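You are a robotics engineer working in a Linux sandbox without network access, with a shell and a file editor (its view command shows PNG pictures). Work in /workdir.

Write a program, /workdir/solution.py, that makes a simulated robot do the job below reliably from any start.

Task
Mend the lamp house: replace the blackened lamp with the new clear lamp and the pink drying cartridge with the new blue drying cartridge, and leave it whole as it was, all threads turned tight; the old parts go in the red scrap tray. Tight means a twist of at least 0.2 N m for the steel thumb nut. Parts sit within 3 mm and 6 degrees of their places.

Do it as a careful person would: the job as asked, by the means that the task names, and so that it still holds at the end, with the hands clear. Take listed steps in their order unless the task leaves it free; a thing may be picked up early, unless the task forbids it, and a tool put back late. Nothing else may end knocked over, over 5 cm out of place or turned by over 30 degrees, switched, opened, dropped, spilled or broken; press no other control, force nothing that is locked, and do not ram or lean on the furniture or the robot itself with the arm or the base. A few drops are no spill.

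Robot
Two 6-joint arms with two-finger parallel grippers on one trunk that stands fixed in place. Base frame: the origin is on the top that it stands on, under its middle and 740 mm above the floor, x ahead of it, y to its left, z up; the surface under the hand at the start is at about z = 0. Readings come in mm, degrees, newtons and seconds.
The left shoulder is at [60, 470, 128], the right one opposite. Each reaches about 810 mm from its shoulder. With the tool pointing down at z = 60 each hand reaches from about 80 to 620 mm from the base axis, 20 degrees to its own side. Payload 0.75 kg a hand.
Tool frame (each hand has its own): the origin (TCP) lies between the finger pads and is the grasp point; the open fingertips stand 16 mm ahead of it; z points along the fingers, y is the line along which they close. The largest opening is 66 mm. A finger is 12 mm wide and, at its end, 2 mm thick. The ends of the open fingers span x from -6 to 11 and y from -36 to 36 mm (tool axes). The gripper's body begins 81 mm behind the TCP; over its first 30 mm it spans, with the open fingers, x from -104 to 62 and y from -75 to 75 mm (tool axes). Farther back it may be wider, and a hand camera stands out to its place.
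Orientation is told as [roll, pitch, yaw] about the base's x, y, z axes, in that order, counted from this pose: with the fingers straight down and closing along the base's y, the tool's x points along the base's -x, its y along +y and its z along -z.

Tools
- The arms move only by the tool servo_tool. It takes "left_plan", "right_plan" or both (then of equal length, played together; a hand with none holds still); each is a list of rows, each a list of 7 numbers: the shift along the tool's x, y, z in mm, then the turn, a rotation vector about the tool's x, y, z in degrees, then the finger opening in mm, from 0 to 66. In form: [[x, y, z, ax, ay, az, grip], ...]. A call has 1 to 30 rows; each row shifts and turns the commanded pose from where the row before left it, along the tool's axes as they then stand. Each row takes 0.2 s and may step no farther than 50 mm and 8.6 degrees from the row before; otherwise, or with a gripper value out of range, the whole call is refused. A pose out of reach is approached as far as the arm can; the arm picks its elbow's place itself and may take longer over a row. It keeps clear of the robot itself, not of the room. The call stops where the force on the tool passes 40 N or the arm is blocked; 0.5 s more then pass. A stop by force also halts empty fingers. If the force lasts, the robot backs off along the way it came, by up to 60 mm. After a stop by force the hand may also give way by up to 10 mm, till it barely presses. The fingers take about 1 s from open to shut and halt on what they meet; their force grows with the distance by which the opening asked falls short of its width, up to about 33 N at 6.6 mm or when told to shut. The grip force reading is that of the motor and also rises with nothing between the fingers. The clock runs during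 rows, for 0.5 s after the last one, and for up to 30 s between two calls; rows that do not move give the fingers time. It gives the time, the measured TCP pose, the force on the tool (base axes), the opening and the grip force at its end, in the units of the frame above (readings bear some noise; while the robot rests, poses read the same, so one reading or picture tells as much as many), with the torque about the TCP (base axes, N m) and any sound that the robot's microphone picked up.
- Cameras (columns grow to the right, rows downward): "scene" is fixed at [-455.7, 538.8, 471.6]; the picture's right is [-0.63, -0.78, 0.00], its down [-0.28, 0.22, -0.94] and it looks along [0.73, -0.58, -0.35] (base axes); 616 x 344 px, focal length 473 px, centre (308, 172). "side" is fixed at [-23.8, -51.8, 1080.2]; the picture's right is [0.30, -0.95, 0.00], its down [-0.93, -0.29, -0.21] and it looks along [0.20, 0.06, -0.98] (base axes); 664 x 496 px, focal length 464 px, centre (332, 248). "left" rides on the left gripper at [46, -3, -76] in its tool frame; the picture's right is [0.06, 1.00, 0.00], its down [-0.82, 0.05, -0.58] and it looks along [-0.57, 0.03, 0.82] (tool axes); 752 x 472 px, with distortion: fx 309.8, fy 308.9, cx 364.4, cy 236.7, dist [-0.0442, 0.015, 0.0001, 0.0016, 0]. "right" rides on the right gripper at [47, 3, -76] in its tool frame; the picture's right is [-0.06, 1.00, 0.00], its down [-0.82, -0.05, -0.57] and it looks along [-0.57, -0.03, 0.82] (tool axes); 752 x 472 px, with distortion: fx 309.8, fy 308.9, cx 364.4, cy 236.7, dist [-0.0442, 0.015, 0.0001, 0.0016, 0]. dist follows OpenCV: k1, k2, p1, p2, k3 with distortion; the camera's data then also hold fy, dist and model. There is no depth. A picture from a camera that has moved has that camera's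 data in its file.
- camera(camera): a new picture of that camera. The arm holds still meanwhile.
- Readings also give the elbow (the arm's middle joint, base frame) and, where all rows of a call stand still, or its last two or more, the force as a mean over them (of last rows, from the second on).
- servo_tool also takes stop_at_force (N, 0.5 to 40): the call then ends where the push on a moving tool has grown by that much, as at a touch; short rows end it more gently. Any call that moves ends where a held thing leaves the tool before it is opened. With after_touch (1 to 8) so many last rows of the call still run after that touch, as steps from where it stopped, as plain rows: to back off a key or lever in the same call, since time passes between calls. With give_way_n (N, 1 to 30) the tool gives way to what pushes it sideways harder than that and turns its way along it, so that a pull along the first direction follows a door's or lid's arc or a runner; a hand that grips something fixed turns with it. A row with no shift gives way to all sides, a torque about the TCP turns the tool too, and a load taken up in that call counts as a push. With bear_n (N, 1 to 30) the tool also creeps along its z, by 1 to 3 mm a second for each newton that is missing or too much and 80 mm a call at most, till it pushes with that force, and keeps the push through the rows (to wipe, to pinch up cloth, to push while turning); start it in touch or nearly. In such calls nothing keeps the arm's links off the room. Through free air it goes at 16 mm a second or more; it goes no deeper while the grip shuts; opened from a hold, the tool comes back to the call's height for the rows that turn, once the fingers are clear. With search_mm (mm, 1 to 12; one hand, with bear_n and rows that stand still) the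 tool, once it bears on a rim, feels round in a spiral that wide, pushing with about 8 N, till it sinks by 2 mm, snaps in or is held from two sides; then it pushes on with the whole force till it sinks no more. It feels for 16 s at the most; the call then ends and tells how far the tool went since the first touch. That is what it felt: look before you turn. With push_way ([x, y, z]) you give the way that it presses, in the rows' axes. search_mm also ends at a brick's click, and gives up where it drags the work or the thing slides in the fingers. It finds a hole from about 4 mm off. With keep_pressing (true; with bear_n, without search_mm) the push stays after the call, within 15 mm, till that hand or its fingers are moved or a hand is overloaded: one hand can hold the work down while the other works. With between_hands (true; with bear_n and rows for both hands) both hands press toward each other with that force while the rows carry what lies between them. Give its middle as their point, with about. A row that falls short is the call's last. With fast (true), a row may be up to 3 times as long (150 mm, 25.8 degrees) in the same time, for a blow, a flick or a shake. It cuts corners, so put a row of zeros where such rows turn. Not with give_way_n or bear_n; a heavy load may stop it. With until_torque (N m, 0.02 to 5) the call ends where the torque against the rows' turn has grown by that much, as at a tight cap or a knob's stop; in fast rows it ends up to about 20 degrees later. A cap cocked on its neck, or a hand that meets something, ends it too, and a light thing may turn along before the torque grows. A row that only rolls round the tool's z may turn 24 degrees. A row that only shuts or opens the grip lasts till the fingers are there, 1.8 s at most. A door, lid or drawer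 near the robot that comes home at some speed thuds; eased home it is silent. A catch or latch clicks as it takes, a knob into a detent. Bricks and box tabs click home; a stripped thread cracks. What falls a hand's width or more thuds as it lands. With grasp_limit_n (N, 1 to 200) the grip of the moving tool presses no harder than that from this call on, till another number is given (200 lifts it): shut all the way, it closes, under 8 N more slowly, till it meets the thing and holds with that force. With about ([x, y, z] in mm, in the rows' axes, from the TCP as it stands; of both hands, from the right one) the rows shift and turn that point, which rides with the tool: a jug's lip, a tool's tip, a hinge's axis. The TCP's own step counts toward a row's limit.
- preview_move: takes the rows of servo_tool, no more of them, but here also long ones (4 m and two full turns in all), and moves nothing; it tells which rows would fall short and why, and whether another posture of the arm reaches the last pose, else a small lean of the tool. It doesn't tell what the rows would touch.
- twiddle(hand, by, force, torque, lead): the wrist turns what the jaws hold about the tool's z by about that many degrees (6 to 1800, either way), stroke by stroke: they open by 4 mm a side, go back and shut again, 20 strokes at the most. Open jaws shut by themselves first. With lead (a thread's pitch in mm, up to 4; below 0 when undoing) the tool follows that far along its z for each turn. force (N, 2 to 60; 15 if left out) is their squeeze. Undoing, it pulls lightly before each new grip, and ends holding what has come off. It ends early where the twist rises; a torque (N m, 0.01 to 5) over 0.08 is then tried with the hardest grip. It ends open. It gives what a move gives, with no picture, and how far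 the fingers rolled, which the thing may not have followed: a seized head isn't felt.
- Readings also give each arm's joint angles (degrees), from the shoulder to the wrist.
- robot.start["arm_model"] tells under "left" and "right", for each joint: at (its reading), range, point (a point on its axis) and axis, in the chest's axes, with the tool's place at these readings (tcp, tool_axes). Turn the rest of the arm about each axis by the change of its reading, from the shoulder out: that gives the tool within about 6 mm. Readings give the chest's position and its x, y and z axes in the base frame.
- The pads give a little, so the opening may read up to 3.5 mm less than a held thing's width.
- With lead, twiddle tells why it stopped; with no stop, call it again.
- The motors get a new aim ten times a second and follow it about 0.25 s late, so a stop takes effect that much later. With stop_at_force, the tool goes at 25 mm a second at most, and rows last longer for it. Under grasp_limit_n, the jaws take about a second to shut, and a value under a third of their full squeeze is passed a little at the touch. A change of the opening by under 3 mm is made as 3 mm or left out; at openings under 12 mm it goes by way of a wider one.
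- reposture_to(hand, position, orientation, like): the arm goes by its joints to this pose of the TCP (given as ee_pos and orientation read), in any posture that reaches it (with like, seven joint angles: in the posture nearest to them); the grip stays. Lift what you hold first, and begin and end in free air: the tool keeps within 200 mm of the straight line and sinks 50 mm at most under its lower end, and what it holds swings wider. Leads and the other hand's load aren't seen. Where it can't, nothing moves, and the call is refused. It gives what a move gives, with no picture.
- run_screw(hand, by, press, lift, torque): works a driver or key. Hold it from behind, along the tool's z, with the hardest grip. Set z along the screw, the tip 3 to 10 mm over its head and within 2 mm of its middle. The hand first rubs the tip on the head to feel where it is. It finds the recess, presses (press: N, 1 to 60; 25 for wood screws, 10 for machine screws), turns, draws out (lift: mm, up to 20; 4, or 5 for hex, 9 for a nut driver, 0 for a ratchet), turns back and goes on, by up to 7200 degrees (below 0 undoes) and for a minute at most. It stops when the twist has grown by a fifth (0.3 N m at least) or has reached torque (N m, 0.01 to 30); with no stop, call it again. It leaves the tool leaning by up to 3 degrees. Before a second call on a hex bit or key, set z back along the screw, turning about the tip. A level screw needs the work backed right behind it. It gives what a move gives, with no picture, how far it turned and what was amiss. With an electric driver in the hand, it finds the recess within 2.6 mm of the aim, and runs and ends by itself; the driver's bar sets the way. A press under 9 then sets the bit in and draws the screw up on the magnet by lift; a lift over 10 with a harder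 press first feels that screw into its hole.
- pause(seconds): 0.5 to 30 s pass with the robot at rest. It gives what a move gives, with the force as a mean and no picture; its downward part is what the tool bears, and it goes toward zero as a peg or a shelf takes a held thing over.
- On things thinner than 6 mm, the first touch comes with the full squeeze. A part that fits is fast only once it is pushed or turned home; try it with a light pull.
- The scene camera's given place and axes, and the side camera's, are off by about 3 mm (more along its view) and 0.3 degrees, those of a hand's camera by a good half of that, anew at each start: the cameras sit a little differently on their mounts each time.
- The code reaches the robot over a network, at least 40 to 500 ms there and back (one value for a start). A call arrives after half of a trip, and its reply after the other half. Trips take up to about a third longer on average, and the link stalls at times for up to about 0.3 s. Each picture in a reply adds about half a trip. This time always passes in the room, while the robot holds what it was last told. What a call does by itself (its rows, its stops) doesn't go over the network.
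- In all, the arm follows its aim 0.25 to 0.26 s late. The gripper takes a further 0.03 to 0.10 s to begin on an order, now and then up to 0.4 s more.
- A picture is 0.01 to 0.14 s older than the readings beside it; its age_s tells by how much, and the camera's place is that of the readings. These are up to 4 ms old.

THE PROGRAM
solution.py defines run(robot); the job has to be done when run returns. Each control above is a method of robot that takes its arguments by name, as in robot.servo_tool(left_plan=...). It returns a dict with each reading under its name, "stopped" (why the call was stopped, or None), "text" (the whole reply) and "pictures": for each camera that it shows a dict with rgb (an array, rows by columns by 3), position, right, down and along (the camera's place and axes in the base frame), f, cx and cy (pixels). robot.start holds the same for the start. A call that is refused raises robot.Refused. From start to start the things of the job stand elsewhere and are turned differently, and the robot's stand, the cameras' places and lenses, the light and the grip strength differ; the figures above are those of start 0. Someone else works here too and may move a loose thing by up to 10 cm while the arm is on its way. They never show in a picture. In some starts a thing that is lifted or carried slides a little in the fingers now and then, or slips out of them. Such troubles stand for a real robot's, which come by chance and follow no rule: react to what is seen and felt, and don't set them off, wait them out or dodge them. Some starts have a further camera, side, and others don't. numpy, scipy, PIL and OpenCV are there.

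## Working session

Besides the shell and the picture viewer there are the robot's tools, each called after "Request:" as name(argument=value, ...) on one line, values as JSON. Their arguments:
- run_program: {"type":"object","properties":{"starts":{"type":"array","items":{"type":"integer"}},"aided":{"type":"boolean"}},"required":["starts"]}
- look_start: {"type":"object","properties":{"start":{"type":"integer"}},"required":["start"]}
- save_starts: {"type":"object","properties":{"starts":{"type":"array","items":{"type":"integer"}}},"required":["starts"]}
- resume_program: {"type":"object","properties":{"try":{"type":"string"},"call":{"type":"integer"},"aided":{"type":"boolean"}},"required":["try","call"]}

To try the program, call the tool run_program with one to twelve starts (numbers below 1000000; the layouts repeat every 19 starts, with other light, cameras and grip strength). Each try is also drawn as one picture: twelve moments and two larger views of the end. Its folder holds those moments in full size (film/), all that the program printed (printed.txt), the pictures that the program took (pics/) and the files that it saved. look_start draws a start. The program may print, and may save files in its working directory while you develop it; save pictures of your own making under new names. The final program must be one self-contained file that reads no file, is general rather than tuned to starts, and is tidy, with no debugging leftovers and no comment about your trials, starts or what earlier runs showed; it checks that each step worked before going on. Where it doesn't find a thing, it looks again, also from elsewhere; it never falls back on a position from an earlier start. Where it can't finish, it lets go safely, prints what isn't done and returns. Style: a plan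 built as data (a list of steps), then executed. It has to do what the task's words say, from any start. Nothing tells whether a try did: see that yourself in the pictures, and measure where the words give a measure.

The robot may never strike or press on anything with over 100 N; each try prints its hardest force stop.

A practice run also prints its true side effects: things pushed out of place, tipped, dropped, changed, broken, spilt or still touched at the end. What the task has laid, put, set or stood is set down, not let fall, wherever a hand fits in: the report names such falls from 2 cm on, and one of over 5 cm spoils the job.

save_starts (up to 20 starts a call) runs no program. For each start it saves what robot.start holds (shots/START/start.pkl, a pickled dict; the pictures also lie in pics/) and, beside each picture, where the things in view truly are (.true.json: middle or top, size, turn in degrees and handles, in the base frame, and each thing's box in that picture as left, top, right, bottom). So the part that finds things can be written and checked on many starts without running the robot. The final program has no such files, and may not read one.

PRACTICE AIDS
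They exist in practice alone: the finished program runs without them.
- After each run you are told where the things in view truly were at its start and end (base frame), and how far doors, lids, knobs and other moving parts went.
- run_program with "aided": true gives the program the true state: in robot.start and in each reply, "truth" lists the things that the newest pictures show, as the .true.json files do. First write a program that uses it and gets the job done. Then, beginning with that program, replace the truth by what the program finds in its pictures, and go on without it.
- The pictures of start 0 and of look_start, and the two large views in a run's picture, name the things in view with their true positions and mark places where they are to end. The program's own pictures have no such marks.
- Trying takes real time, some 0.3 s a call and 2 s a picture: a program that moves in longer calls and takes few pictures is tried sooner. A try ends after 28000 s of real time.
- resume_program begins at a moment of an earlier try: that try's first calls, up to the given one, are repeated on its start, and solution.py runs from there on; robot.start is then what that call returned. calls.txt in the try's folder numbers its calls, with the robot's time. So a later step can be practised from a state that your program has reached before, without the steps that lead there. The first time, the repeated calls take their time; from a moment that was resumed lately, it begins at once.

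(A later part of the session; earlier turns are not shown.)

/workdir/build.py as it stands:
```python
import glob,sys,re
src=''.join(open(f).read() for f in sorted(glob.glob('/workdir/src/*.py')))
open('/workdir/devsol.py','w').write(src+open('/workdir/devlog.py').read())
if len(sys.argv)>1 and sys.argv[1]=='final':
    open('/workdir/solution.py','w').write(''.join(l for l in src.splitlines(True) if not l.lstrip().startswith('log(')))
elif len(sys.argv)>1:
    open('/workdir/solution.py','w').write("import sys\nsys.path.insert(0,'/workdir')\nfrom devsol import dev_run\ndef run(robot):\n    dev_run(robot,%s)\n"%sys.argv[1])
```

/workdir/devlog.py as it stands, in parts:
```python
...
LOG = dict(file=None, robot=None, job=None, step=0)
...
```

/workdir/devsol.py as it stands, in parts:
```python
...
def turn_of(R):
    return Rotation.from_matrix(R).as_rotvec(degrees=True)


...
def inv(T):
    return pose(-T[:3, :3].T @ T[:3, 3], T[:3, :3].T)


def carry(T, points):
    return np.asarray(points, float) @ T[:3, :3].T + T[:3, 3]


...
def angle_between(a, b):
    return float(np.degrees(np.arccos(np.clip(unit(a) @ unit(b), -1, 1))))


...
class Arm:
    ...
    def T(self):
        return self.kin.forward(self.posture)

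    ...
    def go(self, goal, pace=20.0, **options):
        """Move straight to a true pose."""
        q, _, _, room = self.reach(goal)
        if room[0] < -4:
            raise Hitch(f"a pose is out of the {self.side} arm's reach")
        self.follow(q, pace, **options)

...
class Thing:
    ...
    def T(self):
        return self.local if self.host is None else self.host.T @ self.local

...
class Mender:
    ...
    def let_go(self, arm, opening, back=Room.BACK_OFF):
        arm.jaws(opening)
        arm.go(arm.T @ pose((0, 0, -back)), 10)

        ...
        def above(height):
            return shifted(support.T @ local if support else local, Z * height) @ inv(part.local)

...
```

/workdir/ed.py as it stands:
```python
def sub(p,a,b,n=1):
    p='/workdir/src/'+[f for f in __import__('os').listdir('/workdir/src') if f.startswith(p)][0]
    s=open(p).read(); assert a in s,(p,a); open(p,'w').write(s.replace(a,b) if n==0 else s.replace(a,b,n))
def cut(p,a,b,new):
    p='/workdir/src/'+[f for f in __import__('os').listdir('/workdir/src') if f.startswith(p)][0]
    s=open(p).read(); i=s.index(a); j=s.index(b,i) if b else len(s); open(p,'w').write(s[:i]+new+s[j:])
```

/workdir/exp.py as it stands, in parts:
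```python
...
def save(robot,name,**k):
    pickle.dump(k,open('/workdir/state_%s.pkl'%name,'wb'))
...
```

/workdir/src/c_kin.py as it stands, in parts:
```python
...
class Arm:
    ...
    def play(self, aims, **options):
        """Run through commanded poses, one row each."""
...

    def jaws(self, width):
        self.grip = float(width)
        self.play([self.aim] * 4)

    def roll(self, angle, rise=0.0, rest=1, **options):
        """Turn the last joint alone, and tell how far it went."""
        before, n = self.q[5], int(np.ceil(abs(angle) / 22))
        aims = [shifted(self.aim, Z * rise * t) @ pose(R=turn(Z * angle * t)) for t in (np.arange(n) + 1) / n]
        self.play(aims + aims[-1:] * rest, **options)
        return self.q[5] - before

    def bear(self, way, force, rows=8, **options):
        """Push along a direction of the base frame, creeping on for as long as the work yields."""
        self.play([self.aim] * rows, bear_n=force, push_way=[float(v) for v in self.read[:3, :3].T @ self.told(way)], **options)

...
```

```bash
cd /workdir && cat src/g_job.py devlog.py ed.py dev.py t3.py
```

```text
# ------------------------------------------------------------------ the job

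class Mender:
    TRIES = 6

    def __init__(self, robot):
        self.arms = [Arm(robot, side) for side in ("left", "right")]
        self.room = Room(self.arms)
        self.eyes = Eyes(robot, self.room)
        self.hand = None

    def steps(self):
        room, eyes = self.room, self.eyes
        nuts = list(zip(room.nuts, NUT_SEATS))
        return [("raise the hands", eyes.wake),
                ("find the things", eyes.survey),
                *[(f"calibrate the {arm.side} arm", eyes.tune, arm) for arm in self.arms],
                ("bring the lamp house within reach", self.fetch_house),
                *[("take off a thumb nut", self.set_aside, nut) for nut, _ in nuts],
                ("take off the hood", self.set_aside, room.hood),
                ("tell the lamp from the cartridge", self.inspect),
                ("put the blackened lamp in the tray", self.scrap, room.old_lamp),
                ("fit the clear lamp", self.fit, room.new_lamp, LAMP_SEAT),
                ("put the pink cartridge in the tray", self.scrap, room.old_cartridge),
                ("fit the blue cartridge", self.fit, room.new_cartridge, CARTRIDGE_SEAT),
                ("put on the hood", self.fit, room.hood, HOOD_SEAT),
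                *[("put on and tighten a thumb nut", self.fit, nut, seat) for nut, seat in nuts],
                ("put the lamp house back", self.return_house),
                ("take the hands clear", self.clear)]

    # ---- steps

    def fetch_house(self):
        self.hand = min(self.arms, key=lambda arm: np.linalg.norm(arm.kin.shoulder - self.room.house.middle))

    def return_house(self):
        pass

    def set_aside(self, part):
        room = self.room
        spares = [thing.middle for thing in (room.new_lamp, room.new_cartridge, room.holder) if thing.known]
        side = np.sign(self.hand.home[1, 3])

        def costs(spots):
            crowding = sum(np.clip(1 - np.linalg.norm(spots - p, axis=1) / 260, 0, 1) for p in spares)
            return (np.linalg.norm(spots - room.house.middle, axis=1) / 60 + 6 * crowding
                    + np.clip((160 - side * spots[:, 1]) / 60, 0, 5))

        self.bring(part, lambda: room.table_sites(part, costs, 40), [self.hand])

    def inspect(self):
        """The closed house looks the same from both ends; the open one tells which end is which."""
        room, arm, house = self.room, self.hand, self.room.house
        poses, postures = room.vantages(arm, house.T[:3, 3] + Z * 45, 125)
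        self.eyes.travel(arm, poses[np.argmin(np.abs(postures - arm.posture).max(1) + 1000 * poses[:, 2, 2])])
        view = arm.look()
        room.prepare([view], house)
        half = flat(0, 0, 180)
        fits = [seek_shape(view, room.whole(house), T, (5, 5, 2, 0.7, 0.7, 3), 14, True) for T in (house.T, house.T @ half)]
        pink = [view.classes["pink"][tuple(np.round(view.project(carry(fit.T @ CARTRIDGE_SEAT, Z * 48))).astype(int)[::-1])]
                for fit in fits]
        scores = [fit.share + 0.2 * p for fit, p in zip(fits, pink)]
        log("inspect", *fits, pink)
        if max(scores) < 0.5 or abs(scores[0] - scores[1]) < 0.08:
            raise Hitch("the inside of the lamp house is not clear to see")
        house.put(fits[int(np.argmax(scores))].T)
        if scores[1] > scores[0]:
            room.hood.put(room.hood.T @ half)

    def scrap(self, part):
        self.bring(part, lambda: self.room.tray_sites(part), self.arms)

    def fit(self, part, seat):
        self.bring(part, lambda: [self.room.house_site(part, seat)], self.arms)

    def clear(self):
        self.eyes.travel(self.arms[0], self.arms[0].home)

    # ---- carrying

    def bring(self, part, goals, arms):
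        """Carry a part to one of the goals, with regrasps on the table where they are needed."""
        for _ in range(4):
            held = (part.host, part.grasp) if isinstance(part.host, Arm) else None
            if not part.known:
                self.eyes.hunt(part, part.near)
            self.eyes.refresh()
            sites = goals()
            hop = self.room.plan(part, sites, arms, self.hand, held) if sites else None
            if hop is None:
                raise Hitch(f"there is no way to carry the {part.name} there")
            if not held:
                self.pick(hop.arm, part, hop.grasp, hop.start)
            self.place(hop.arm, part, hop.site, hop.end @ inv(hop.grasp.T))
            if hop.last:
                return
        raise Hitch(f"the {part.name} does not get there")

    def pick(self, arm, part, grasp, tool):
        room, eyes = self.room, self.eyes
        seated = part.host is room.house
        screwed = seated and part in room.nuts
        watched = room.house if seated else part
        hold = inv(part.T) @ (self.over_nut(part.T, self.sweep(part.T)[1]) if screwed else tool)
        lift = room.house_site(part, part.local).lift if seated else 45.0
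        arm.grip, part.grasp = grasp.opening, grasp
        eyes.travel(arm, part.T @ hold @ pose((0, 0, -room.BACK_OFF if part not in room.nuts else -40)))
        eyes.check(arm, watched, 26)
        arm.settle(part.T @ hold @ pose((0, 0, -24)), 1.5, height=4, tries=3)
        eyes.check(arm, watched)
        if screwed:
            held = self.unscrew(part)
        else:
            self.close_in(arm, watched, lambda: part.T @ hold)
            held = self.grip(arm, part)
        part.put(held, arm)
        part.floor, part.not_at = 0.0, []
        start = arm.T
        if seated and not screwed:
            arm.go(shifted(start, Z * 28), 4, free=False)
            log("pulled", arm)
        arm.go(shifted(start, Z * lift), 12)
        eyes.in_hand(arm, part)

    def close_in(self, arm, watched, goal, within=1.2, point=(0, 0, 0)):
        """Go to a pose that depends on a thing's place, and look again until the two agree."""
        for _ in range(3):
            arm.settle(goal(), 0.7 * within, point, 1.2, pace=8)
            self.room.refit(watched, arm.look(), 8, (2.5, 2.5, 1.5, 0.7, 0.7, 2))
            miss = carry(goal(), point) - carry(arm.T, point)
            log("miss", miss)
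            if np.hypot(*miss[:2]) < within and abs(miss[2]) < 2:
                break

    def grip(self, arm, part):
        """Shut the fingers on a part, and tell the pose that it takes between them."""
        T, height = inv(arm.T) @ part.T, part.grasp.T[2, 3] + 10 * part.grasp.T[2, 2]
        arm.jaws(0)
        log("grip", part.name, arm.width)
        if not part.width - 4.5 < arm.width < part.width + 4:
            self.let_go(arm, part.width + 14)
            raise Hitch(f"the fingers missed the {part.name}")
        axis, across = unit(T[:3, 2] * (1, 0, 1)), Y * np.sign(part.grasp.T[1, 1])
        return pose(carry(T, Z * height) * (1, 0, 1) - axis * height, np.stack([np.cross(across, axis), across, axis], 1))

    def let_go(self, arm, opening, back=Room.BACK_OFF):
        arm.jaws(opening)
        arm.go(arm.T @ pose((0, 0, -back)), 10)

    def place(self, arm, part, site, target):
        room, eyes = self.room, self.eyes
        support = site.host or (room.tray if site.floor else None)
        if site.host and part in room.nuts:
            target = self.over_nut(site.T, self.sweep(site.T)[0]) @ inv(part.grasp.T)
        local = inv(support.T) @ target if support else target

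        def above(height):
            return shifted(support.T @ local if support else local, Z * height) @ inv(part.local)

        eyes.travel(arm, above(site.lift))
        view = eyes.in_hand(arm, part)
        if site.host:
            return self.mount(arm, part, inv(support.T) @ site.T, above, view)
        if support:
            eyes.check(arm, support, 20, view)
        arm.settle(above(4), 2.0, part.local[:3, 3], 2.5, pace=10, tries=4)
        arm.bear(-Z, 3, 6)
        height = arm.T[2, 3] - above(0)[2, 3]
        log("set down", part.name, height, arm)
        if height > 7:
            room.taken.append(part.middle[:2])
            arm.go(above(site.lift), 12)
            raise Hitch(f"something is in the way of the {part.name}")
        part.put(part.T)
        part.floor = site.floor
        self.let_go(arm, part.grasp.opening, room.BACK_OFF if part not in room.nuts else 45)
        if not site.floor:
            eyes.check(arm, part)

    # ---- putting parts on the lamp house

    def mount(self, arm, part, seat, above, view):
        room = self.room
        depth = {room.hood: 12.0, room.new_lamp: 11.0, room.new_cartridge: 13.7}.get(part, 9.0)
        point = carry(part.local, (0, 0, 66 if part is room.hood else 0))
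        if part is not room.hood:
            self.eyes.check(arm, room.house, 20, view)
            arm.settle(above(depth + 22), 1.5, point, 4, tries=3)
            self.eyes.check(arm, room.house, 10, self.eyes.in_hand(arm, part))
        self.close_in(arm, room.house, lambda: above(depth + 3), 0.8, point)
        log("mark", "mount")
        arm.bear(-Z, 20 if depth > 10 and part is not room.hood else 5, 8, search_mm=4)
        log("pressed", (inv(above(0)) @ arm.T)[:3, 3], arm)
        part.put(seat if part not in room.nuts else shifted(seat, Z * 6), room.house)
        if part in room.nuts:
            self.screw_on(part)
        self.let_go(arm, part.grasp.opening, room.BACK_OFF if part not in room.nuts else 40)
        self.eyes.check(arm, room.house)

    # ---- the thumb nuts

    def over_nut(self, T, spin):
        """The tool's pose for a nut at T, with the last joint at the given angle."""
        grasp = self.room.nuts[0].grasps[0].T
        return self.hand.spun(T @ pose(Z * grasp[2, 3], DOWN), spin) @ pose(-X * grasp[0, 3])

    def sweep(self, T):
        """The widest range of the last joint through which the hand can turn a nut at T."""
        spins = np.arange(-165, 166, 15)
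        _, _, free = self.room.clearance(self.hand, [self.over_nut(T, spin) for spin in spins], 34, without=[self.room.house])
        runs = [(a, b) for a, b in product(range(len(spins)), repeat=2) if a + 4 <= b and (free[a:b + 1] > 0).all()]
        if not runs:
            raise Hitch("there is no room to turn a thumb nut")
        return spins[list(max(runs, key=lambda run: run[1] - run[0]))]

    def unscrew(self, nut):
        """Undo a nut stroke by stroke; in the later strokes a light pull lifts it as soon as it is free."""
        arm, house = self.hand, self.room.house
        low, high = self.sweep(nut.T)
        for _ in range(int(10 * 360 / (high - low))):
            self.close_in(arm, house, lambda: self.over_nut(nut.T, high), 1.3)
            held, before = self.grip(arm, nut), arm.T[2, 3]
            if nut.local[2, 3] - NUT_SEATS[0][2, 3] < 3.5:
                turned = arm.roll(low - high, (high - low) / 360)
            else:
                turned = arm.roll(low - high, rest=7, bear_n=2, push_way=[0, 0, -1])
            log("stroke", turned, arm.T[2, 3] - before, arm)
            if arm.T[2, 3] - before > 3.5:
                return held
            nut.local = shifted(nut.local, Z * min(-turned / 360, 102 - nut.local[2, 3]))
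            arm.jaws(nut.grasp.opening - 2)
            arm.roll(high - arm.q[5])
        self.let_go(arm, nut.grasp.opening, 40)
        raise Hitch("a thumb nut does not come off")

    def screw_on(self, nut):
        arm, house = self.hand, self.room.house
        low, high = self.sweep(nut.T)
        for stroke in range(int(10 * 360 / (high - low))):
            before = arm.T[2, 3]
            turned = arm.roll(high - arm.q[5], bear_n=3, until_torque=0.3)
            log("stroke", turned, arm.T[2, 3] - before, arm)
            nut.local = shifted(nut.local, Z * max(-turned / 360, 96 - nut.local[2, 3]))
            if arm.stopped:
                return
            arm.jaws(nut.grasp.opening - 2)
            arm.roll(low - arm.q[5])
            self.close_in(arm, house, lambda: self.over_nut(nut.T, low), 1.3)
            self.grip(arm, nut)

    # ---- running the plan

    def recover(self):
        """After a hitch, take note of a part that has slipped out of a hand."""
        for arm in self.arms:
            for part in self.room.carried_by(arm):
                arm.jaws(0)
                if arm.width < part.width - 6:
                    part.near = part.middle
                    part.put(None)
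                    arm.jaws(40)

    def attempt(self, name, action, *arguments):
        for _ in range(self.TRIES):
            try:
                action(*arguments)
                return True
            except Hitch as hitch:
                print(f"{name}: {hitch}")
                self.recover()
        return False

# ---- dev only
import pickle, os, time, re
np.set_printoptions(suppress=True, linewidth=200, precision=1)
LOG = dict(file=None, robot=None, job=None, step=0)
def fmt(x):
    if isinstance(x, Fit): return 'fit %.2f/%d' % (x.share, x.count)
    if isinstance(x, Hop): return '%s g%d->%s last=%s' % (x.arm.side, round(np.degrees(np.arccos(-x.grasp.T[2, 2]))), (x.site.T[:3, 3].round(), 'S' if x.site.T[2, 2] > .7 else 'L'), x.last)
    if isinstance(x, Arm):
        extra = [l for l in x.text.split('\n') if not l.startswith(('left_', 'right_', 'chest', 'time_s', 'left joints', 'right joints'))]
        m = re.search(x.side + r'_ft_torque: (.*)', x.text)
        return 'p%s w%.1f F%s M%s %s' % (x.T[:3, 3], x.width, x.force, m and m.group(1), ' '.join(extra)[:300])
    if isinstance(x, (float, np.floating)): return '%.2f' % x
    return str(x)
def log(tag, *a):
    a = list(a)
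    if len(a) > 1 and isinstance(a[-2], Fit) and isinstance(a[-1], np.ndarray):
        D = inv(a[-1]) @ a[-2].T; a[-1] = '%s %s @%s' % (D[:3, 3], turn_of(D[:3, :3]), a[-2].T[:3, 3])
    r = LOG['robot']
    line = '%s %s %s' % ('[%d|%s]' % (r.n, r.pic) if r else '', tag, ' '.join(fmt(x) for x in a))
    if LOG['file']: LOG['file'].write(line + '\n'); LOG['file'].flush()
    elif LOG.get('echo'): print(line)
    if tag == 'mark' and LOG['job']: snapshot(a[0])
def snapshot(name):
    pickle.dump((LOG['robot'].n, LOG['step'], LOG['job']), open('state_%d_%s.pkl' % (LOG['robot'].n, name), 'wb'))
class Spy:
    def __init__(s, robot, n=0, blind=False):
        s.r, s.n, s.pic, s.truth, s.Refused = robot, n, '', None, robot.Refused
        s.start = dict(robot.start)
        if blind: s.start['pictures'] = {k: v for k, v in robot.start['pictures'].items() if k != 'side'}
    def __reduce__(s): return (current, ())
    def __getattr__(s, name):
        def call(**k):
            out = getattr(s.r, name)(**k); s.n += 1
            if name == 'camera':
                s.truth = out.get('truth'); fs = sorted(f for f in os.listdir('pics') if f.endswith('png')) if os.path.isdir('pics') else ['']
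                s.pic = max(fs, key=lambda f: int(f.split('_')[0] or 0)).split('_')[0]
            else:
                m = re.search(r'heard.*', out.get('text', ''))
                if m or out.get('stopped'): log('!', m and m.group(0), out.get('stopped'))
            return out
        return call
def current(): return LOG['robot']
def dev_run(robot, state=None, stop=99, blind=False, skip=()):
    LOG['file'] = open('log.txt', 'w'); spy = LOG['robot'] = Spy(robot, 0, blind); first = 0
    if state: spy.n, first, job = pickle.load(open(state, 'rb'))
    else: job = Mender(spy)
    LOG['job'] = job; t0 = time.time()
    for k, (name, *step) in enumerate(job.steps()):
        if first <= k < stop and k not in skip:
            LOG['step'] = k; log('STEP', k, name, 'cpu %d wall %d' % (time.process_time(), time.time() - t0)); snapshot('step%d' % k)
            if not job.attempt(name, *step): print('FAILED', k, name); break
    LOG['step'] = stop; snapshot('end'); print('calls', spy.n, 'wall', round(time.time() - t0), 'cpu', round(time.process_time()))
def sub(p,a,b,n=1):
    p='/workdir/src/'+[f for f in __import__('os').listdir('/workdir/src') if f.startswith(p)][0]
    s=open(p).read(); assert a in s,(p,a); open(p,'w').write(s.replace(a,b) if n==0 else s.replace(a,b,n))
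def cut(p,a,b,new):
    p='/workdir/src/'+[f for f in __import__('os').listdir('/workdir/src') if f.startswith(p)][0]
    s=open(p).read(); i=s.index(a); j=s.index(b,i) if b else len(s); open(p,'w').write(s[:i]+new+s[j:])
import json,pickle,glob,sys,os
import numpy as np, cv2
from PIL import Image
def load_pic(path):
    d=json.load(open(path[:-4]+'.json')); d['rgb']=np.array(Image.open(path).convert('RGB')); return d
def source(parts=None):
    fs=sorted(glob.glob('/workdir/src/*.py'))
    if parts: fs=[f for f in fs if os.path.basename(f)[0] in parts]
    return fs
def load(g,parts=None):
    for f in source(parts): exec(compile(open(f).read(),f,'exec'),g)
def draw(view,items,scale=2,crop=None,g=None):
    """items: list of (shape,T)"""
    im=cv2.resize(view.rgb,None,fx=scale,fy=scale,interpolation=cv2.INTER_CUBIC)
    if view.hidden.any():
        cs,_=cv2.findContours(cv2.resize(view.hidden,None,fx=scale,fy=scale,interpolation=cv2.INTER_NEAREST),cv2.RETR_LIST,cv2.CHAIN_APPROX_SIMPLE)
        cv2.drawContours(im,cs,-1,(0,160,255),1)
    for k,(shape,T) in enumerate(items):
        _,at,n,t=shape.edges(view,T)
        for a in at:
            q=(a+0.5)*scale-0.5
            cv2.circle(im,(int(round(q[0])),int(round(q[1]))),1,[(255,0,0),(255,255,0),(0,255,255),(255,0,255)][k%4],-1)
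    im=Image.fromarray(im)
    return im.crop([int(c*scale) for c in crop]) if crop else im
from mont import mont
def bundle(g,make,p,obs,sig,reaches=(6,4,3,2,2),psig=None,verbose=True):
    """obs: list of dict(view,T,guess,group,arg). make(p,arg)->shape. Poses shared per group."""
    from scipy.spatial import cKDTree
    p=np.array(p,float); p0=p.copy(); n=len(p); psig=np.ones(n)*3 if psig is None else np.array(psig,float)
    groups=sorted({o['group'] for o in obs},key=str); gi={k:i for i,k in enumerate(groups)}
    Ts={o['group']:o['T'] for o in obs}; G={o['group']:o.get('guess',o['T']) for o in obs}
    for reach in reaches:
        N=np.zeros((n+6*len(groups),)*2); b=np.zeros(len(N)); allm=[]
        for o in obs:
            v=o['view'];T=Ts[o['group']]
            _,at,nr,tones=make(p,o.get('arg')).edges(v,T)
            off,st=g['nearest_edges'](v,at,nr,tones,reach); goal=at+nr*off[:,None]
            def res(pp,TT):
                _,a2,n2,t2=make(pp,o.get('arg')).edges(v,TT)
                _,i=cKDTree(np.c_[a2,n2*20,t2*50]).query(np.c_[at,nr*20,tones*50])
                return ((a2[i]-at)*n2[i]).sum(1)
            m=-off; J=[res(p+.02*e*min(1,psig@e),T)/(.02*min(1,psig@e)) for e in np.eye(n)]+[res(p,g['nudged'](T,.01*e))/.01 for e in np.eye(6)]
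            J=np.array(J).T; w=np.clip((st-4)/16,0,1)/(1+(m/(.4*reach))**2)**2*(np.abs(J*np.r_[np.minimum(psig,1),np.ones(6)]).max(1)<40)
            idx=np.r_[np.arange(n),n+6*gi[o['group']]+np.arange(6)]
            N[np.ix_(idx,idx)]+=J.T@(J*w[:,None]); b[idx]+=J.T@(w*m); allm.append(np.abs(m)<1)
        N[:n,:n]+=np.diag(1/psig**2); b[:n]+=(p-p0)/psig**2
        for k in groups:
            D=g['inv'](G[k])@Ts[k]; d=np.r_[D[:3,3],g['turn_of'](D[:3,:3])]; i=n+6*gi[k]+np.arange(6)
            N[i,i]+=1/np.square(sig); b[i]+=d/np.square(sig)
        x=-np.linalg.solve(N,b); p+=x[:n]
        for k in groups: Ts[k]=g['nudged'](Ts[k],x[n+6*gi[k]:n+6*gi[k]+6])
        if verbose: print(reach,p.round(2),np.concatenate(allm).mean().round(2))
    print('sd',np.sqrt(np.diag(np.linalg.inv(N)))[:n].round(2))
    return p,Ts
def shot(s,cam): return load_pic(f'/workdir/shots/{s}/pics/000_{cam}.png')
def truths(s):
    t={}
    for f in glob.glob(f'/workdir/shots/{s}/pics/*.true.json'):
        for x in json.load(open(f))['things']:
            c=x.get('centre') or x.get('top')
            if c[1]>-800 and c[1]<800: t.setdefault(x['name'],dict(x,centre=c))
    return t
def wire(view,segs,im=None,scale=2,col=(255,0,0)):
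    if im is None: im=cv2.resize(view.rgb,None,fx=scale,fy=scale,interpolation=cv2.INTER_CUBIC)
    for a,b in segs:
        p=(view.project(np.linspace(a,b,8))+.5)*scale-.5
        cv2.polylines(im,[np.round(p).astype(np.int32)],False,col,1)
    return im
# offline planner test
from devsol import *
import sys
def sim(s,echo=False):
    st=pickle.load(open(f'shots/{s}/start.pkl','rb'))
    class R: start=st
    m=Mender(R); room=m.room; LOG['echo']=echo
    for th,T in zip(room.things,pickle.load(open(f'v/lay{s}.pkl','rb'))): th.put(T)
    if s==11: room.new_cartridge.put(flat(222,245,-103)@room.new_cartridge.rests[1])
    for th in (room.new_lamp,room.new_cartridge):
        if th.resting()[0]==0: th.put(flat(*th.resting()[1])@th.rests[1])
    for a in m.arms: a.read=a.home
    out=[]; rows=[0]
    def travel(arm,T):
        for o in m.arms:
            if o is not arm and gap(o.T,o.home)[0]>50: rows[0]+=len(room.route(o,o.home)); o.read=o.home
        rows[0]+=len(room.route(arm,T)); arm.read=T
    def pick(arm,part,grasp,tool):
        arm.grip=arm.width=grasp.opening; part.grasp=grasp
        travel(arm,tool@pose((0,0,-65))); lift=room.house_site(part,part.local).lift if part.host else 45
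        if part in room.nuts and part.host:
            sw=m.sweep(part.T)
            if sw[1]-sw[0]<330: out.append(str(sw))
        arm.read=shifted(tool,Z*lift); part.put(inv(grasp.T),arm); part.floor=0
        out.append('%s%d'%(arm.side[0],round(np.degrees(np.arccos(-grasp.T[2,2])))))
    def place(arm,part,site,target):
        T=target@inv(part.local); travel(arm,shifted(T,Z*site.lift)); arm.read=T@pose((0,0,-65))
        if site.host: part.put(inv(site.host.T)@site.T,site.host)
        else: part.put(target); part.floor=site.floor
        if not site.host: out[-1]+='%s(%d,%d)'%('S' if target[2,2]>.7 else 'L',*target[:2,3]) if not site.floor else ('T' if target[2,2]<.7 else 'Ts')
    m.pick,m.place,m.eyes.refresh=pick,place,lambda:0
    t0=time.time(); m.hand=min(m.arms,key=lambda a:np.linalg.norm(a.kin.shoulder-room.house.middle))
    if s==11: room.house.put(shifted(room.house.T,(-50,-50,0)))
    for k,(name,f,*a) in enumerate(m.steps()):
        if f in(m.set_aside,m.scrap,m.fit):
            try: f(*a); out.append('|')
            except Hitch as h: out.append('FAIL %s: %s'%(name,h)); break
    print(s,' '.join(out),'rows',rows[0],'%ds'%(time.time()-t0),flush=True)
for s in sys.argv[1].split(','): sim(int(s),len(sys.argv)>2)
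```

View /workdir/start0/pics/000_scene.png

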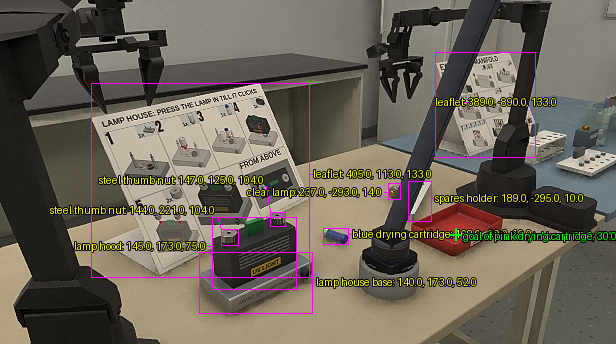

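```bash
cd /workdir && tail -30 runs/023_start3/log.txt | cut -c1-260; echo; cat runs/024_start3/printed.txt | cut -c1-300 | tail -30; ls runs/020_start3 runs/023_start3; cat solution.py
```

```text
[232|] STEP 9 put the blackened lamp in the tray cpu 0 wall 0
[234|271] plan blackened lamp left g0->(array([ 90., -90.,   0.]), 'S') last=False 9.09
[236|273] refit lamp house fit 0.70/297 [-0.4  0.5 -1.1] [0.7 0.1 0.1] @[178.1  72.7  -1.1]
[239|276] refit lamp house fit 0.70/280 [-0.3  0.2 -0.3] [ 0.5 -0.2  0. ] @[178.2  73.   -0.3]
[241|278] refit lamp house fit 0.67/251 [-0.3 -0.3 -0.2] [ 0.5 -0.1 -0.1] @[177.8  73.2  -0.2]
[241|278] miss [0.3 0.3 0.4]
[242|278] grip blackened lamp 26.40
[243|278] ! heard: pop None
[243|278] pulled p[170.9  87.4 105.8] w26.3 F[-0.6  0.  -4.9] M[-0.09, -0.01, 0.06] heard: pop
[245|282] in hand blackened lamp fit 0.78/109 [ 1.1  0.1 -0.3] [-0.1  1.9  0. ] @[170.9  89.8 113.2]
[247|284] in hand blackened lamp fit 0.73/102 [-0.2 -0.1  0.1] [-0.1  0.1  0. ] @[ 94.6 -92.8  48. ]
[250|284] set down blackened lamp -1.20 p[ 88.9 -93.5  50.7] w26.3 F[ 0.7 -2.1  6.6] M[0.23, -0.03, -0.02] 
[253|291] refit blackened lamp fit 0.00/0 [0. 0. 0.] [ 0.  0. -0.] @[ 88.7 -94.6   0. ]
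[253|291] search blackened lamp 1 [  67.3 -143.   114.7] 0.44
[253|291] refit blackened lamp fit 0.31/42 [-0.2 -3.6 -0.4] [4.9 0.  0. ] @[  75.9 -170.3   13.9]
[255|293] search blackened lamp 1 [  45.2 -131.6  -10.4] 1.14
[257|295] plan blackened lamp None inf
[259|297] plan blackened lamp None inf
[261|299] plan blackened lamp None inf
[263|301] plan blackened lamp None inf
[265|303] plan blackened lamp None inf

0 [93.5, -91.0, 49.4] [-0.2, -3.0, -88.8] 26.3 [0.5, -2.8, 7.0] [([92.0, -93.0, 28.0], 4)]
still [93.5, -91.4, 49.3] [-0.2, -3.1, -88.8] 26.3 [-0.1, -1.2, 9.1] [([92.0, -93.0, 28.0], 4)]
open [93.5, -91.5, 49.4] [-0.2, -3.1, -88.8] 36.3 [0.2, -1.0, 1.1] [([57.0, 51.0, 18.0], 84)]
up [93.5, -89.8, 49.4] [-0.2, -2.6, -88.8] 36.3 [-0.1, -2.3, 2.3] [([65.0, 48.0, 16.0], 91)]
up [93.1, -85.7, 49.2] [-0.3, -1.5, -88.8] 36.3 [0.3, 4.8, -2.0] [([67.0, 47.0, 14.0], 92)]
up [93.0, -84.6, 53.9] [-0.3, -1.0, -88.8] 36.3 [0.6, 0.2, -3.8] [([67.0, 47.0, 14.0], 92)]
runs/020_start3:
calls.txt
film
film.png
log.txt
pics
printed.txt
solution.py
state_0_step0.pkl
state_124_step6.pkl
state_18_step3.pkl
state_210_step7.pkl
state_230_step8.pkl
state_232_step9.pkl
state_256_end.pkl
state_30_step4.pkl
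state_30_step5.pkl
state_6_step1.pkl
state_8_step2.pkl

runs/023_start3:
calls.txt
film
film.png
log.txt
pics
printed.txt
solution.py
state_232_step9.pkl
state_265_end.pkl
def run(robot):
    def see(tag,r):
        t=[(x['centre'],x['tilt']) for x in robot.camera(camera='left')['truth'] if 'blackened' in x['name']]
        print(tag,r['left_ee_pos'],r['left_orientation'],r['left_gripper_width'],r['left_force'],t)
    see('0',robot.start)
    see('still',robot.servo_tool(left_plan=[[0]*7]*2))
    see('open',robot.servo_tool(left_plan=[[0]*6+[36.4]]*4))
    for k in range(3):
        see('up',robot.servo_tool(left_plan=[[0,0,-9,0,0,0,36.4]]))
```

```bash
cd /workdir && cat runs/020_start3/log.txt | cut -c1-220 | sed -n 1,200p | awk 'NR<30 || NR>95'
```

```text
[0|] STEP 0 raise the hands cpu 0 wall 0
[6|008] STEP 1 find the things cpu 0 wall 7
[8|010] search leaflet 0 [408.4  69.5 270.6] 1.45
[8|010] search tray 0 [  28.4 -245.2   89.7] 1.61
[8|010] search lamp house 0 [176.9  76.4 117.1] 1.61
[8|010] search holder 0 [ 181.8 -240.2   92.2] 1.16
[8|010] search blue cartridge 1 [ 256.2 -112.6  343. ] 1.59
[8|010] search clear lamp 1 [174.7 -79.4 111.4] 0.71
[8|010] STEP 2 calibrate the left arm cpu 9 wall 18
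[10|013] sight left lamp house fit 0.92/514 [ 1.  -1.4 -1.1] [-0.1 -0.3  0.4] @[180.6  75.1  -1.2]
[10|013] errors [-0.1 -0.2  0.  -0.1 -0.2  0.3 -0.   0. ] [ 0. -0. -0.  0.  0.  0. -0. -0.]
[12|015] sight left holder fit 0.70/226 [2.9 1.2 0.6] [ 0.4 -0.4  0. ] @[ 179.7 -238.8    0.6]
[12|015] errors [-0.1  0.1 -0.3 -0.1 -0.2 -0.  -0.  -0. ] [-0.  0. -0. -0.  0. -0. -0.  0.]
[14|018] sight left lamp house fit 0.67/382 [-0.8  1.8  0.5] [ 0.5 -0.  -0.2] @[178.9  70.2   0.5]
[14|018] errors [ 0.   0.2 -0.1 -0.2 -0.3  0.7 -0.1 -0.1] [-0.  0.  0. -0.  0.  0. -0. -0.]
[16|020] sight left lamp house fit 0.79/408 [ 1.3 -0.8 -1.3] [-0.1  0.2  0. ] @[180.4  72.6  -1.3]
[16|020] errors [ 0.   0.2 -0.2 -0.1 -0.2  0.6 -0.1 -0.2] [-0. -0. -0. -0. -0. -0.  0. -0.]
[18|023] sight left holder fit 0.68/218 [-1.6  0.4  0.5] [-0.  -0.3 -0. ] @[ 180.8 -242.5    0.5]
[18|023] errors [ 0.   0.2 -0.2 -0.1 -0.3  0.6 -0.1 -0.2] [-0.  0. -0. -0. -0.  0.  0.  0.]
[18|023] STEP 3 calibrate the right arm cpu 11 wall 40
[22|029] sight right holder fit 0.68/201 [17.1 14.4  0.9] [ 2.3 -1.9  0.4] @[ 166.8 -224.8    0.9]
[22|029] errors [ 0.   0.2 -0.1 -0.1 -0.3  0.6 -0.1 -0.2] [-0.9 -0.6  0.4 -2.9  0.9  0.3 -0.   0. ]
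[24|031] sight right tray fit 0.94/116 [ 3.3  0.4 -2.5] [-0.9 -0.9 -0.8] @[  31.9 -237.5   -2.5]
[24|031] errors [-0.1  0.2 -0.1 -0.1 -0.3  0.6 -0.1 -0.2] [-0.7  0.1 -0.2 -2.9  1.8  0.6 -0.  -0. ]
[26|034] sight right holder fit 0.65/182 [-0.9  3.1  2.6] [ 1.4  0.6 -0.2] @[ 176.6 -242.9    2.6]
[26|034] errors [-0.3  0.5 -0.3 -0.1 -0.2  0.6 -0.2 -0.2] [-0.2 -0.2  0.1 -2.9  1.7  1.3 -0.   0.1]
[28|036] sight right holder fit 0.64/191 [0.5 0.5 2.3] [ 1.8  0.6 -0.2] @[ 176.6 -242.8    2.3]
[28|036] errors [-0.4  0.3 -0.2 -0.1 -0.3  0.7 -0.1 -0.2] [ 0.  -0.5  0.2 -2.9  1.6  1.7  0.2  0.1]
[30|039] sight right holder fit 0.70/180 [ 0.5 -1.4  0.6] [-0.7  0.3 -0.3] @[ 177.4 -242.4    0.6]
[136|163] refit lamp house fit 0.75/163 [-0.1  0.1 -0.4] [ 0.  -0.2 -0. ] @[176.2  72.   -0.4]
[136|163] miss [ 2.1 -0.9  0.3]
[138|165] refit lamp house fit 0.72/157 [ 0.  -0.  -0.4] [ 0.  -0.1  0. ] @[176.3  72.   -0.4]
[138|165] miss [ 2.  -0.9 -0.4]
[139|165] grip thumb nut 24.80
[140|165] stroke -329.54 0.89 p[157.9 117.5 120.6] w24.3 F[0.6 2.9 0.2] M[-0.07, -0.05, -0.11] left joints allow a turn about the tool's z of: [340.0, -10.0]
[146|174] refit lamp house fit 0.71/152 [ 0.  -0.  -0.2] [ 0.1 -0.2  0. ] @[176.3  72.1  -0.2]
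[146|174] miss [ 2.  -0.2  0.4]
[149|177] refit lamp house fit 0.73/157 [-0.  -0.2 -0.4] [ 0.1 -0.2 -0.1] @[176.4  72.1  -0.4]
[149|177] miss [ 2.  -0.8 -0.2]
[151|179] refit lamp house fit 0.68/146 [-0.4  0.1 -0.3] [0.  0.  0.1] @[176.5  71.7  -0.3]
[151|179] miss [ 1.6 -0.1 -0.5]
[152|179] grip thumb nut 24.30
[153|179] stroke -329.68 1.10 p[157.9 117.5 121.6] w24.3 F[ 0.4  2.1 -0.1] M[-0.08, -0.3, -0.16] left joints allow a turn about the tool's z of: [340.0, -10.0]
[157|186] refit lamp house fit 0.70/155 [ 0.2 -0.1 -0.2] [ 0.  -0.1 -0.1] @[176.5  71.9  -0.2]
[157|186] miss [ 0.9  0.2 -0.6]
[158|186] grip thumb nut 24.30
[159|186] stroke -329.44 1.10 p[157.6 116.9 122.4] w24.3 F[ 2.4 -4.1 -0.2] M[-0.07, -0.21, -0.13] left joints allow a turn about the tool's z of: [340.0, -10.0]
[163|193] refit lamp house fit 0.73/157 [ 0.2  0.2 -0.4] [ 0.  -0.2 -0. ] @[176.2  72.   -0.4]
[163|193] miss [ 2.  -0.2 -0.9]
[165|195] refit lamp house fit 0.72/155 [-0.1  0.  -0.3] [ 0.  -0.1  0. ] @[176.2  72.   -0.3]
[165|195] miss [ 1.8 -0.1 -0.9]
[167|197] refit lamp house fit 0.74/163 [ 0.   0.  -0.3] [ 0.1 -0.2 -0. ] @[176.2  72.   -0.3]
[167|197] miss [ 1.5 -0.5 -0.9]
[168|197] grip thumb nut 24.30
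[169|197] stroke -329.77 0.89 p[158.  117.7 123.8] w24.3 F[-0.4  3.1  2.2] M[-0.16, -0.01, -0.09] left joints allow a turn about the tool's z of: [340.0, -10.0]
[173|204] refit lamp house fit 0.73/161 [-0.2 -0.3 -0.3] [ 0.  -0.1  0. ] @[176.6  71.9  -0.3]
[173|204] miss [ 0.9 -0.1 -0.4]
[174|204] grip thumb nut 24.30
[175|204] stroke -329.68 0.89 p[157.4 118.4 124.1] w24.3 F[ 1.8  0.8 -4. ] M[-0.12, -0.11, -0.08] left joints allow a turn about the tool's z of: [340.0, -10.0]
[185|217] refit lamp house fit 0.72/160 [ 1.3  0.4 -0.1] [ 0.  -0.1 -0.3] @[175.7  73.   -0.1]
[185|217] miss [0.1 1.1 0.9]
[186|217] grip thumb nut 24.30
[187|217] stroke -329.58 1.09 p[157.2 117.4 124. ] w24.3 F[ 0.3 -0.2 -6.5] M[-0.18, -0.19, -0.13] left joints allow a turn about the tool's z of: [340.0, -10.0]
[193|226] refit lamp house fit 0.71/156 [ 0.1  0.1 -0.1] [ 0.1 -0.1 -0. ] @[175.5  73.   -0.1]
[193|226] miss [ 1.5 -0.2 -0.5]
[195|228] refit lamp house fit 0.71/154 [-0.1 -0.  -0.3] [ 0.1 -0.1 -0. ] @[175.6  72.9  -0.3]
[195|228] miss [ 1.4  0.3 -0.7]
[197|230] refit lamp house fit 0.71/155 [-0.2 -0.1 -0.2] [ 0.1 -0.  -0. ] @[175.7  72.8  -0.2]
[197|230] miss [ 1.3  0.5 -0.8]
[198|230] grip thumb nut 24.30
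[199|230] stroke -329.90 5.69 p[157.  119.6 131.3] w24.3 F[ 0.2  0.1 -4.3] M[-0.08, -0.04, -0.05] left joints allow a turn about the tool's z of: [340.0, -10.0]
[201|234] in hand thumb nut fit 0.56/59 [ 0.7  0.1 -0.7] [ 0.  -0.3 -0. ] @[155.4 118.9 147.2]
[204|238] in hand thumb nut fit 0.61/67 [ 2.  -0.1 -2.1] [ 0.1 -2.8  0. ] @[179.9 234.   46.1]
[207|238] set down thumb nut -1.60 p[180.7 239.5  25.5] w24.3 F[ 0.5 -0.9  3.4] M[0.07, 0.04, -0.06] left joints allow a turn about the tool's z of: [170.0, -170.0]
[210|244] refit thumb nut fit 0.67/103 [-1.9 -0.3 -1. ] [-0. -0.  0.] @[179.2 241.3  -1. ]
[210|244] STEP 7 take off the hood cpu 26 wall 373
[212|246] plan hood left g0->(array([  0., 150.,   0.]), 'S') last=True 2.65
[214|248] refit lamp house fit 0.92/245 [-0.9 -2.  -0.9] [-0.3 -0.1 -0. ] @[177.9  72.8  -0.9]
[216|250] refit lamp house fit 0.96/229 [-0.2 -0.1 -0.6] [-0.3 -0.1 -0. ] @[178.   72.6  -0.6]
[218|252] refit lamp house fit 0.84/155 [ 0.3 -0.2 -0.1] [-0.5 -0.1  0.1] @[178.1  73.   -0.1]
[218|252] miss [-0.5  1.1  1.2]
[219|252] grip hood 9.40
[220|252] pulled p[178.   72.6 138.1] w9.4 F[-0.1 -1.4 -5.4] M[-0.1, 0.02, 0.1] left joints allow a turn about the tool's z of: [180.0, -160.0]
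[222|256] in hand hood fit 0.92/94 [-1.4 -0.   0.5] [ 0.1  0.1 -0.2] @[176.8  75.4 112.8]
[224|258] in hand hood fit 0.86/87 [ 0.  -0.1  0. ] [-0.1  0.1 -0. ] @[  1.8 148.6  43.8]
[227|258] set down hood -0.36 p[ -0.2 147.3  86. ] w9.4 F[0.4 1.2 5.5] M[0.41, -0.06, -0.06] left joints allow a turn about the tool's z of: [180.0, -160.0]
[230|265] refit hood fit 0.89/133 [ 0.2 -0.2 -0.4] [-0.3 -0.1  0.1] @[ -0.1 148.7  -0.4]
[230|265] STEP 8 tell the lamp from the cartridge cpu 27 wall 404
[232|267] inspect fit 0.57/250 fit 0.77/314 [np.float64(0.0), np.float64(1.0)]
[232|267] STEP 9 put the blackened lamp in the tray cpu 28 wall 408
[234|269] moved lamp house [-0.2  0. ]
[234|269] search lamp house 0 [318.  119.7 115.5] 0.71
[234|269] plan blackened lamp left g0->(array([150.,  30.,   0.]), 'S') last=False 11.19
[236|271] refit lamp house fit 0.07/25 [-11.9  -8.2   0. ] [ 0.1 -0.3  2.1] @[305.5 127.    0. ]
[236|271] search lamp house 0 None 0.00
[238|273] plan blackened lamp left g0->(array([150.,  30.,   0.]), 'S') last=False 11.19
[240|275] refit lamp house fit 0.06/22 [-11.9  -7.7  -0.2] [ 0.1 -0.3  2.3] @[306.  127.1  -0.2]
[240|275] search lamp house 0 None 0.00
[242|277] plan blackened lamp left g0->(array([150.,  30.,   0.]), 'S') last=False 11.19
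[244|279] refit lamp house fit 0.05/11 [ 1.8 11.5 -0.1] [-0.3  0.  -0.9] @[329.2 123.   -0.1]
[244|279] search lamp house 0 None 0.00
[246|281] plan blackened lamp left g0->(array([150.,  30.,   0.]), 'S') last=False 11.19
[248|283] refit lamp house fit 0.05/11 [ 2.2 11.4 -0.2] [-0.2  0.1  0.7] @[329.3 122.7  -0.2]
[248|283] search lamp house 0 None 0.00
[250|285] plan blackened lamp left g0->(array([150.,  30.,   0.]), 'S') last=False 11.19
[252|287] refit lamp house fit 0.18/37 [-0.5 18.1  0.4] [-0.7 -0.  -1.6] @[334.2 127.9   0.4]
[252|287] search lamp house 0 None 0.00
[254|289] plan blackened lamp left g0->(array([150.,  30.,   0.]), 'S') last=False 11.19
[256|291] refit lamp house fit 0.05/11 [ 2.4 10.2 -0. ] [-0.2  0.1 -0.1] @[328.3 122.   -0. ]
[256|291] search lamp house 0 None 0.00
```

```bash
cd /workdir
python3 - <<'E'
from ed import *
s=open('devlog.py').read()
s=s.replace("""        D = inv(a[-1]) @ a[-2].T; a[-1] = '%s %s @%s' % (D[:3, 3], turn_of(D[:3, :3]), a[-2].T[:3, 3])
""","""        D = inv(a[-1]) @ a[-2].T; a[-1] = '%s %s @%s' % (D[:3, 3], turn_of(D[:3, :3]), a[-2].T[:3, 3]) + true_of(a[-3], a[-2].T)
""")
s=s.replace("def log(tag, *a):","""MID = {'blackened lamp': 28, 'clear lamp': 28, 'pink cartridge': 24, 'blue cartridge': 24, 'thumb nut': 8.5, 'hood': 45}
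def true_of(name, T):
    r = LOG['robot']
    if not r or not r.truth or name not in MID: return ''
    c = carry(T, Z * MID[name]); ts = [t for t in r.truth if all(w in t['name'] for w in name.split())]
    if not ts: return ' T:unseen'
    t = min(ts, key=lambda t: np.linalg.norm(c - (t.get('centre') or t.get('top'))))
    return ' T:err%s tilt %.1f/%s' % (c - (t.get('centre') or t.get('top')), angle_between(T[:3, 2], Z), t.get('tilt', 0))
def log(tag, *a):""")
s=s.replace("if not l.startswith(('left_', 'right_', 'chest', 'time_s', 'left joints', 'right joints'))]","if not l.startswith(('left_', 'right_', 'chest', 'time_s')) and 'joints allow' not in l]")
open('devlog.py','w').write(s)
cut('g','        arm.bear(-Z, 3, 6)\n','        log("set down"','''        arm.go(above(-0.5), 3, free=False)
        height = arm.T[2, 3] - above(0)[2, 3]
''')
sub('g','''        part.floor = site.floor
        self.let_go(''','''        part.floor = site.floor
        arm.jaws(0, 1.5)
        log("soft", arm)
        self.let_go(''')
cut('c','    def jaws(self, width):','    def roll(','''    def jaws(self, width, force=200):
        self.grip = float(width)
        self.play([self.aim] * 4, grasp_limit_n=force)

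''')
E
python3 build.py "stop=10,state='/workdir/runs/020_start3/state_232_step9.pkl'"; sed -n 1,3p runs/023_start3/calls.txt | cut -c1-200
```

```text
1 1.6 s servo_tool
2 5.2 s servo_tool
3 5.4 s camera
```

Request:
resume_program(try="runs/020_start3", call=232, aided=true)

```text
start 3: the program ran to its end; ended at 458 s after 35 calls; force stops 0; side effects: none; picture: runs/025_start3/film.png
truly, at the start (base frame, mm): lamp house base middle [175.0, 71.0, 52.0], turned -64.0 degrees; lamp hood middle [180.0, 73.0, 75.0], turned -64.0 degrees; blue drying cartridge middle [257.0, -110.0, 10.0], turned 161.0 degrees; clear lamp middle [175.0, -81.0, 14.0], turned 24.0 degrees; steel thumb nut middle [159.0, 117.0, 104.0], turned -64.0 degrees; steel thumb nut middle [201.0, 30.0, 104.0], turned -64.0 degrees; lamp scrap top [30.0, -240.0, 4.0], turned -90.0 degrees; leaflet middle [404.0, 73.0, 133.0], turned -89.0 degrees; spares holder middle [180.0, -240.0, 10.0], turned -90.0 degrees; red scrap tray middle [30.0, -240.0, 15.0], turned -90.0 degrees
truly, at the end (base frame, mm): lamp house base middle [172.0, 79.0, 52.0], turned -66.0 degrees; lamp hood middle [1.0, 150.0, 45.0], turned -90.0 degrees; blue drying cartridge middle [257.0, -110.0, 10.0], turned 161.0 degrees; clear lamp middle [175.0, -81.0, 14.0], turned 24.0 degrees; steel thumb nut middle [179.0, 244.0, 9.0], turned -75.0 degrees; steel thumb nut middle [91.0, 213.0, 9.0], turned -127.0 degrees; blackened lamp middle [74.0, 27.0, 14.0], turned 7.0 degrees; pink drying cartridge middle [186.0, 62.0, 54.0], turned -66.0 degrees; lamp scrap top [30.0, -240.0, 4.0], turned -90.0 degrees; red scrap tray middle [30.0, -240.0, 15.0], turned -90.0 degrees; spares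 holder middle [180.0, -240.0, 10.0], turned -90.0 degrees; leaflet middle [404.0, 73.0, 133.0], turned -89.0 degrees
put the blackened lamp in the tray: the blackened lamp is not where it was
put the blackened lamp in the tray: there is no way to carry the blackened lamp there
put the blackened lamp in the tray: there is no way to carry the blackened lamp there
put the blackened lamp in the tray: there is no way to carry the blackened lamp there
put the blackened lamp in the tray: there is no way to carry the blackened lamp there
put the blackened lamp in the tray: there is no way to carry the blackened lamp there
FAILED 9 put the blackened lamp in the tray
calls 267 wall 54 cpu 12
```

```bash
cd /workdir && cat runs/025_start3/log.txt | cut -c1-260; ls runs/025_start3/pics | grep png | tail -22
```

```text
[232|] STEP 9 put the blackened lamp in the tray cpu 0 wall 0
[234|272] plan blackened lamp left g0->(array([ 90., -90.,   0.]), 'S') last=False 9.09
[236|274] refit lamp house fit 0.74/307 [-0.8  0.8 -0.9] [ 0.3 -0.3 -0. ] @[178.2  73.2  -0.9]
[238|276] refit lamp house fit 0.73/295 [-0.2 -0.1 -0.3] [ 0.4 -0.2  0.1] @[178.   73.3  -0.3]
[241|279] refit lamp house fit 0.67/251 [-0.2 -0.  -0.4] [ 0.5  0.  -0. ] @[177.9  73.5  -0.4]
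[241|279] miss [-0.2 -0.7  0.8]
[242|279] grip blackened lamp 26.40
[243|279] ! heard: pop None
[243|279] pulled p[170.1  89.2 103.6] w26.3 F[ 0.6 -1.1 -4.3] M[-0.1, -0.01, -0.03] heard: pop
[245|283] in hand blackened lamp fit 0.75/105 [1.2 0.2 0.2] [ 0.1  2.9 -0. ] @[170.1  90.5 112.8] T:err[-0.9 -3.4 -1.2] tilt 4.0/1
[247|286] in hand blackened lamp fit 0.69/96 [-0.1 -0.1  0.2] [-0.  -0.1 -0. ] @[ 89.5 -92.9  48.4] T:err[-2.7 -1.6 -1.6] tilt 0.7/4
[251|286] set down blackened lamp -0.43 p[ 90.  -89.1  50.3] w26.3 F[ 0.5 -7.6 -1.1] M[0.08, -0.02, -0.01] 
[252|286] soft p[ 89.7 -88.7  50.4] w27.2 F[-0.3 -4.5  0. ] M[0.07, 0.08, -0.01] 
[255|294] refit blackened lamp fit 0.00/0 [0. 0. 0.] [0. 0. 0.] @[ 90.  -91.1   0. ] T:err[  18.  -119.1   10. ] tilt 0.0/89
[255|294] search blackened lamp 1 [ 160.1 -123.8  222. ] 0.40
[257|296] search blackened lamp 1 [ 75.6  27.4 278.8] 0.85
[259|298] plan blackened lamp None inf
[261|300] plan blackened lamp None inf
[263|302] plan blackened lamp None inf
[265|304] plan blackened lamp None inf
[267|306] plan blackened lamp None inf
270_left.png
271_scene.png
272_side.png
274_left.png
276_left.png
279_left.png
283_left.png
286_left.png
294_left.png
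295_scene.png
296_side.png
297_scene.png
298_side.png
299_scene.png
300_side.png
301_scene.png
302_side.png
303_scene.png
304_side.png
305_scene.png
306_side.png
```

```bash
cd /workdir && python3 - <<'E'
from PIL import Image
a=Image.open('runs/025_start3/pics/286_left.png');b=Image.open('runs/025_start3/pics/294_left.png')
c=Image.open('runs/025_start3/pics/296_side.png'); d=Image.open('runs/025_start3/pics/295_scene.png')
im=Image.new('RGB',(1504,944))
im.paste(a.crop((250,100,500,340)).resize((752,472*1+250),Image.BICUBIC).resize((492,472)),(0,0));im.paste(b,(752,0));im.paste(c.crop((150,150,450,400)).resize((566,472),Image.BICUBIC),(0,472));im.paste(d.resize((845,472)),(600,472))
im.save('v/a.png')
E
grep -l "" runs/0*/pics/*_left.png >/dev/null; ls v | head -80
```

```text
a.png
b.png
c.png
lay0.pkl
lay1.pkl
lay10.pkl
lay11.pkl
lay12.pkl
lay13.pkl
lay14.pkl
lay15.pkl
lay16.pkl
lay17.pkl
lay18.pkl
lay2.pkl
lay3.pkl
lay4.pkl
lay5.pkl
lay6.pkl
lay7.pkl
lay8.pkl
lay9.pkl
o1.txt
o2.txt
```

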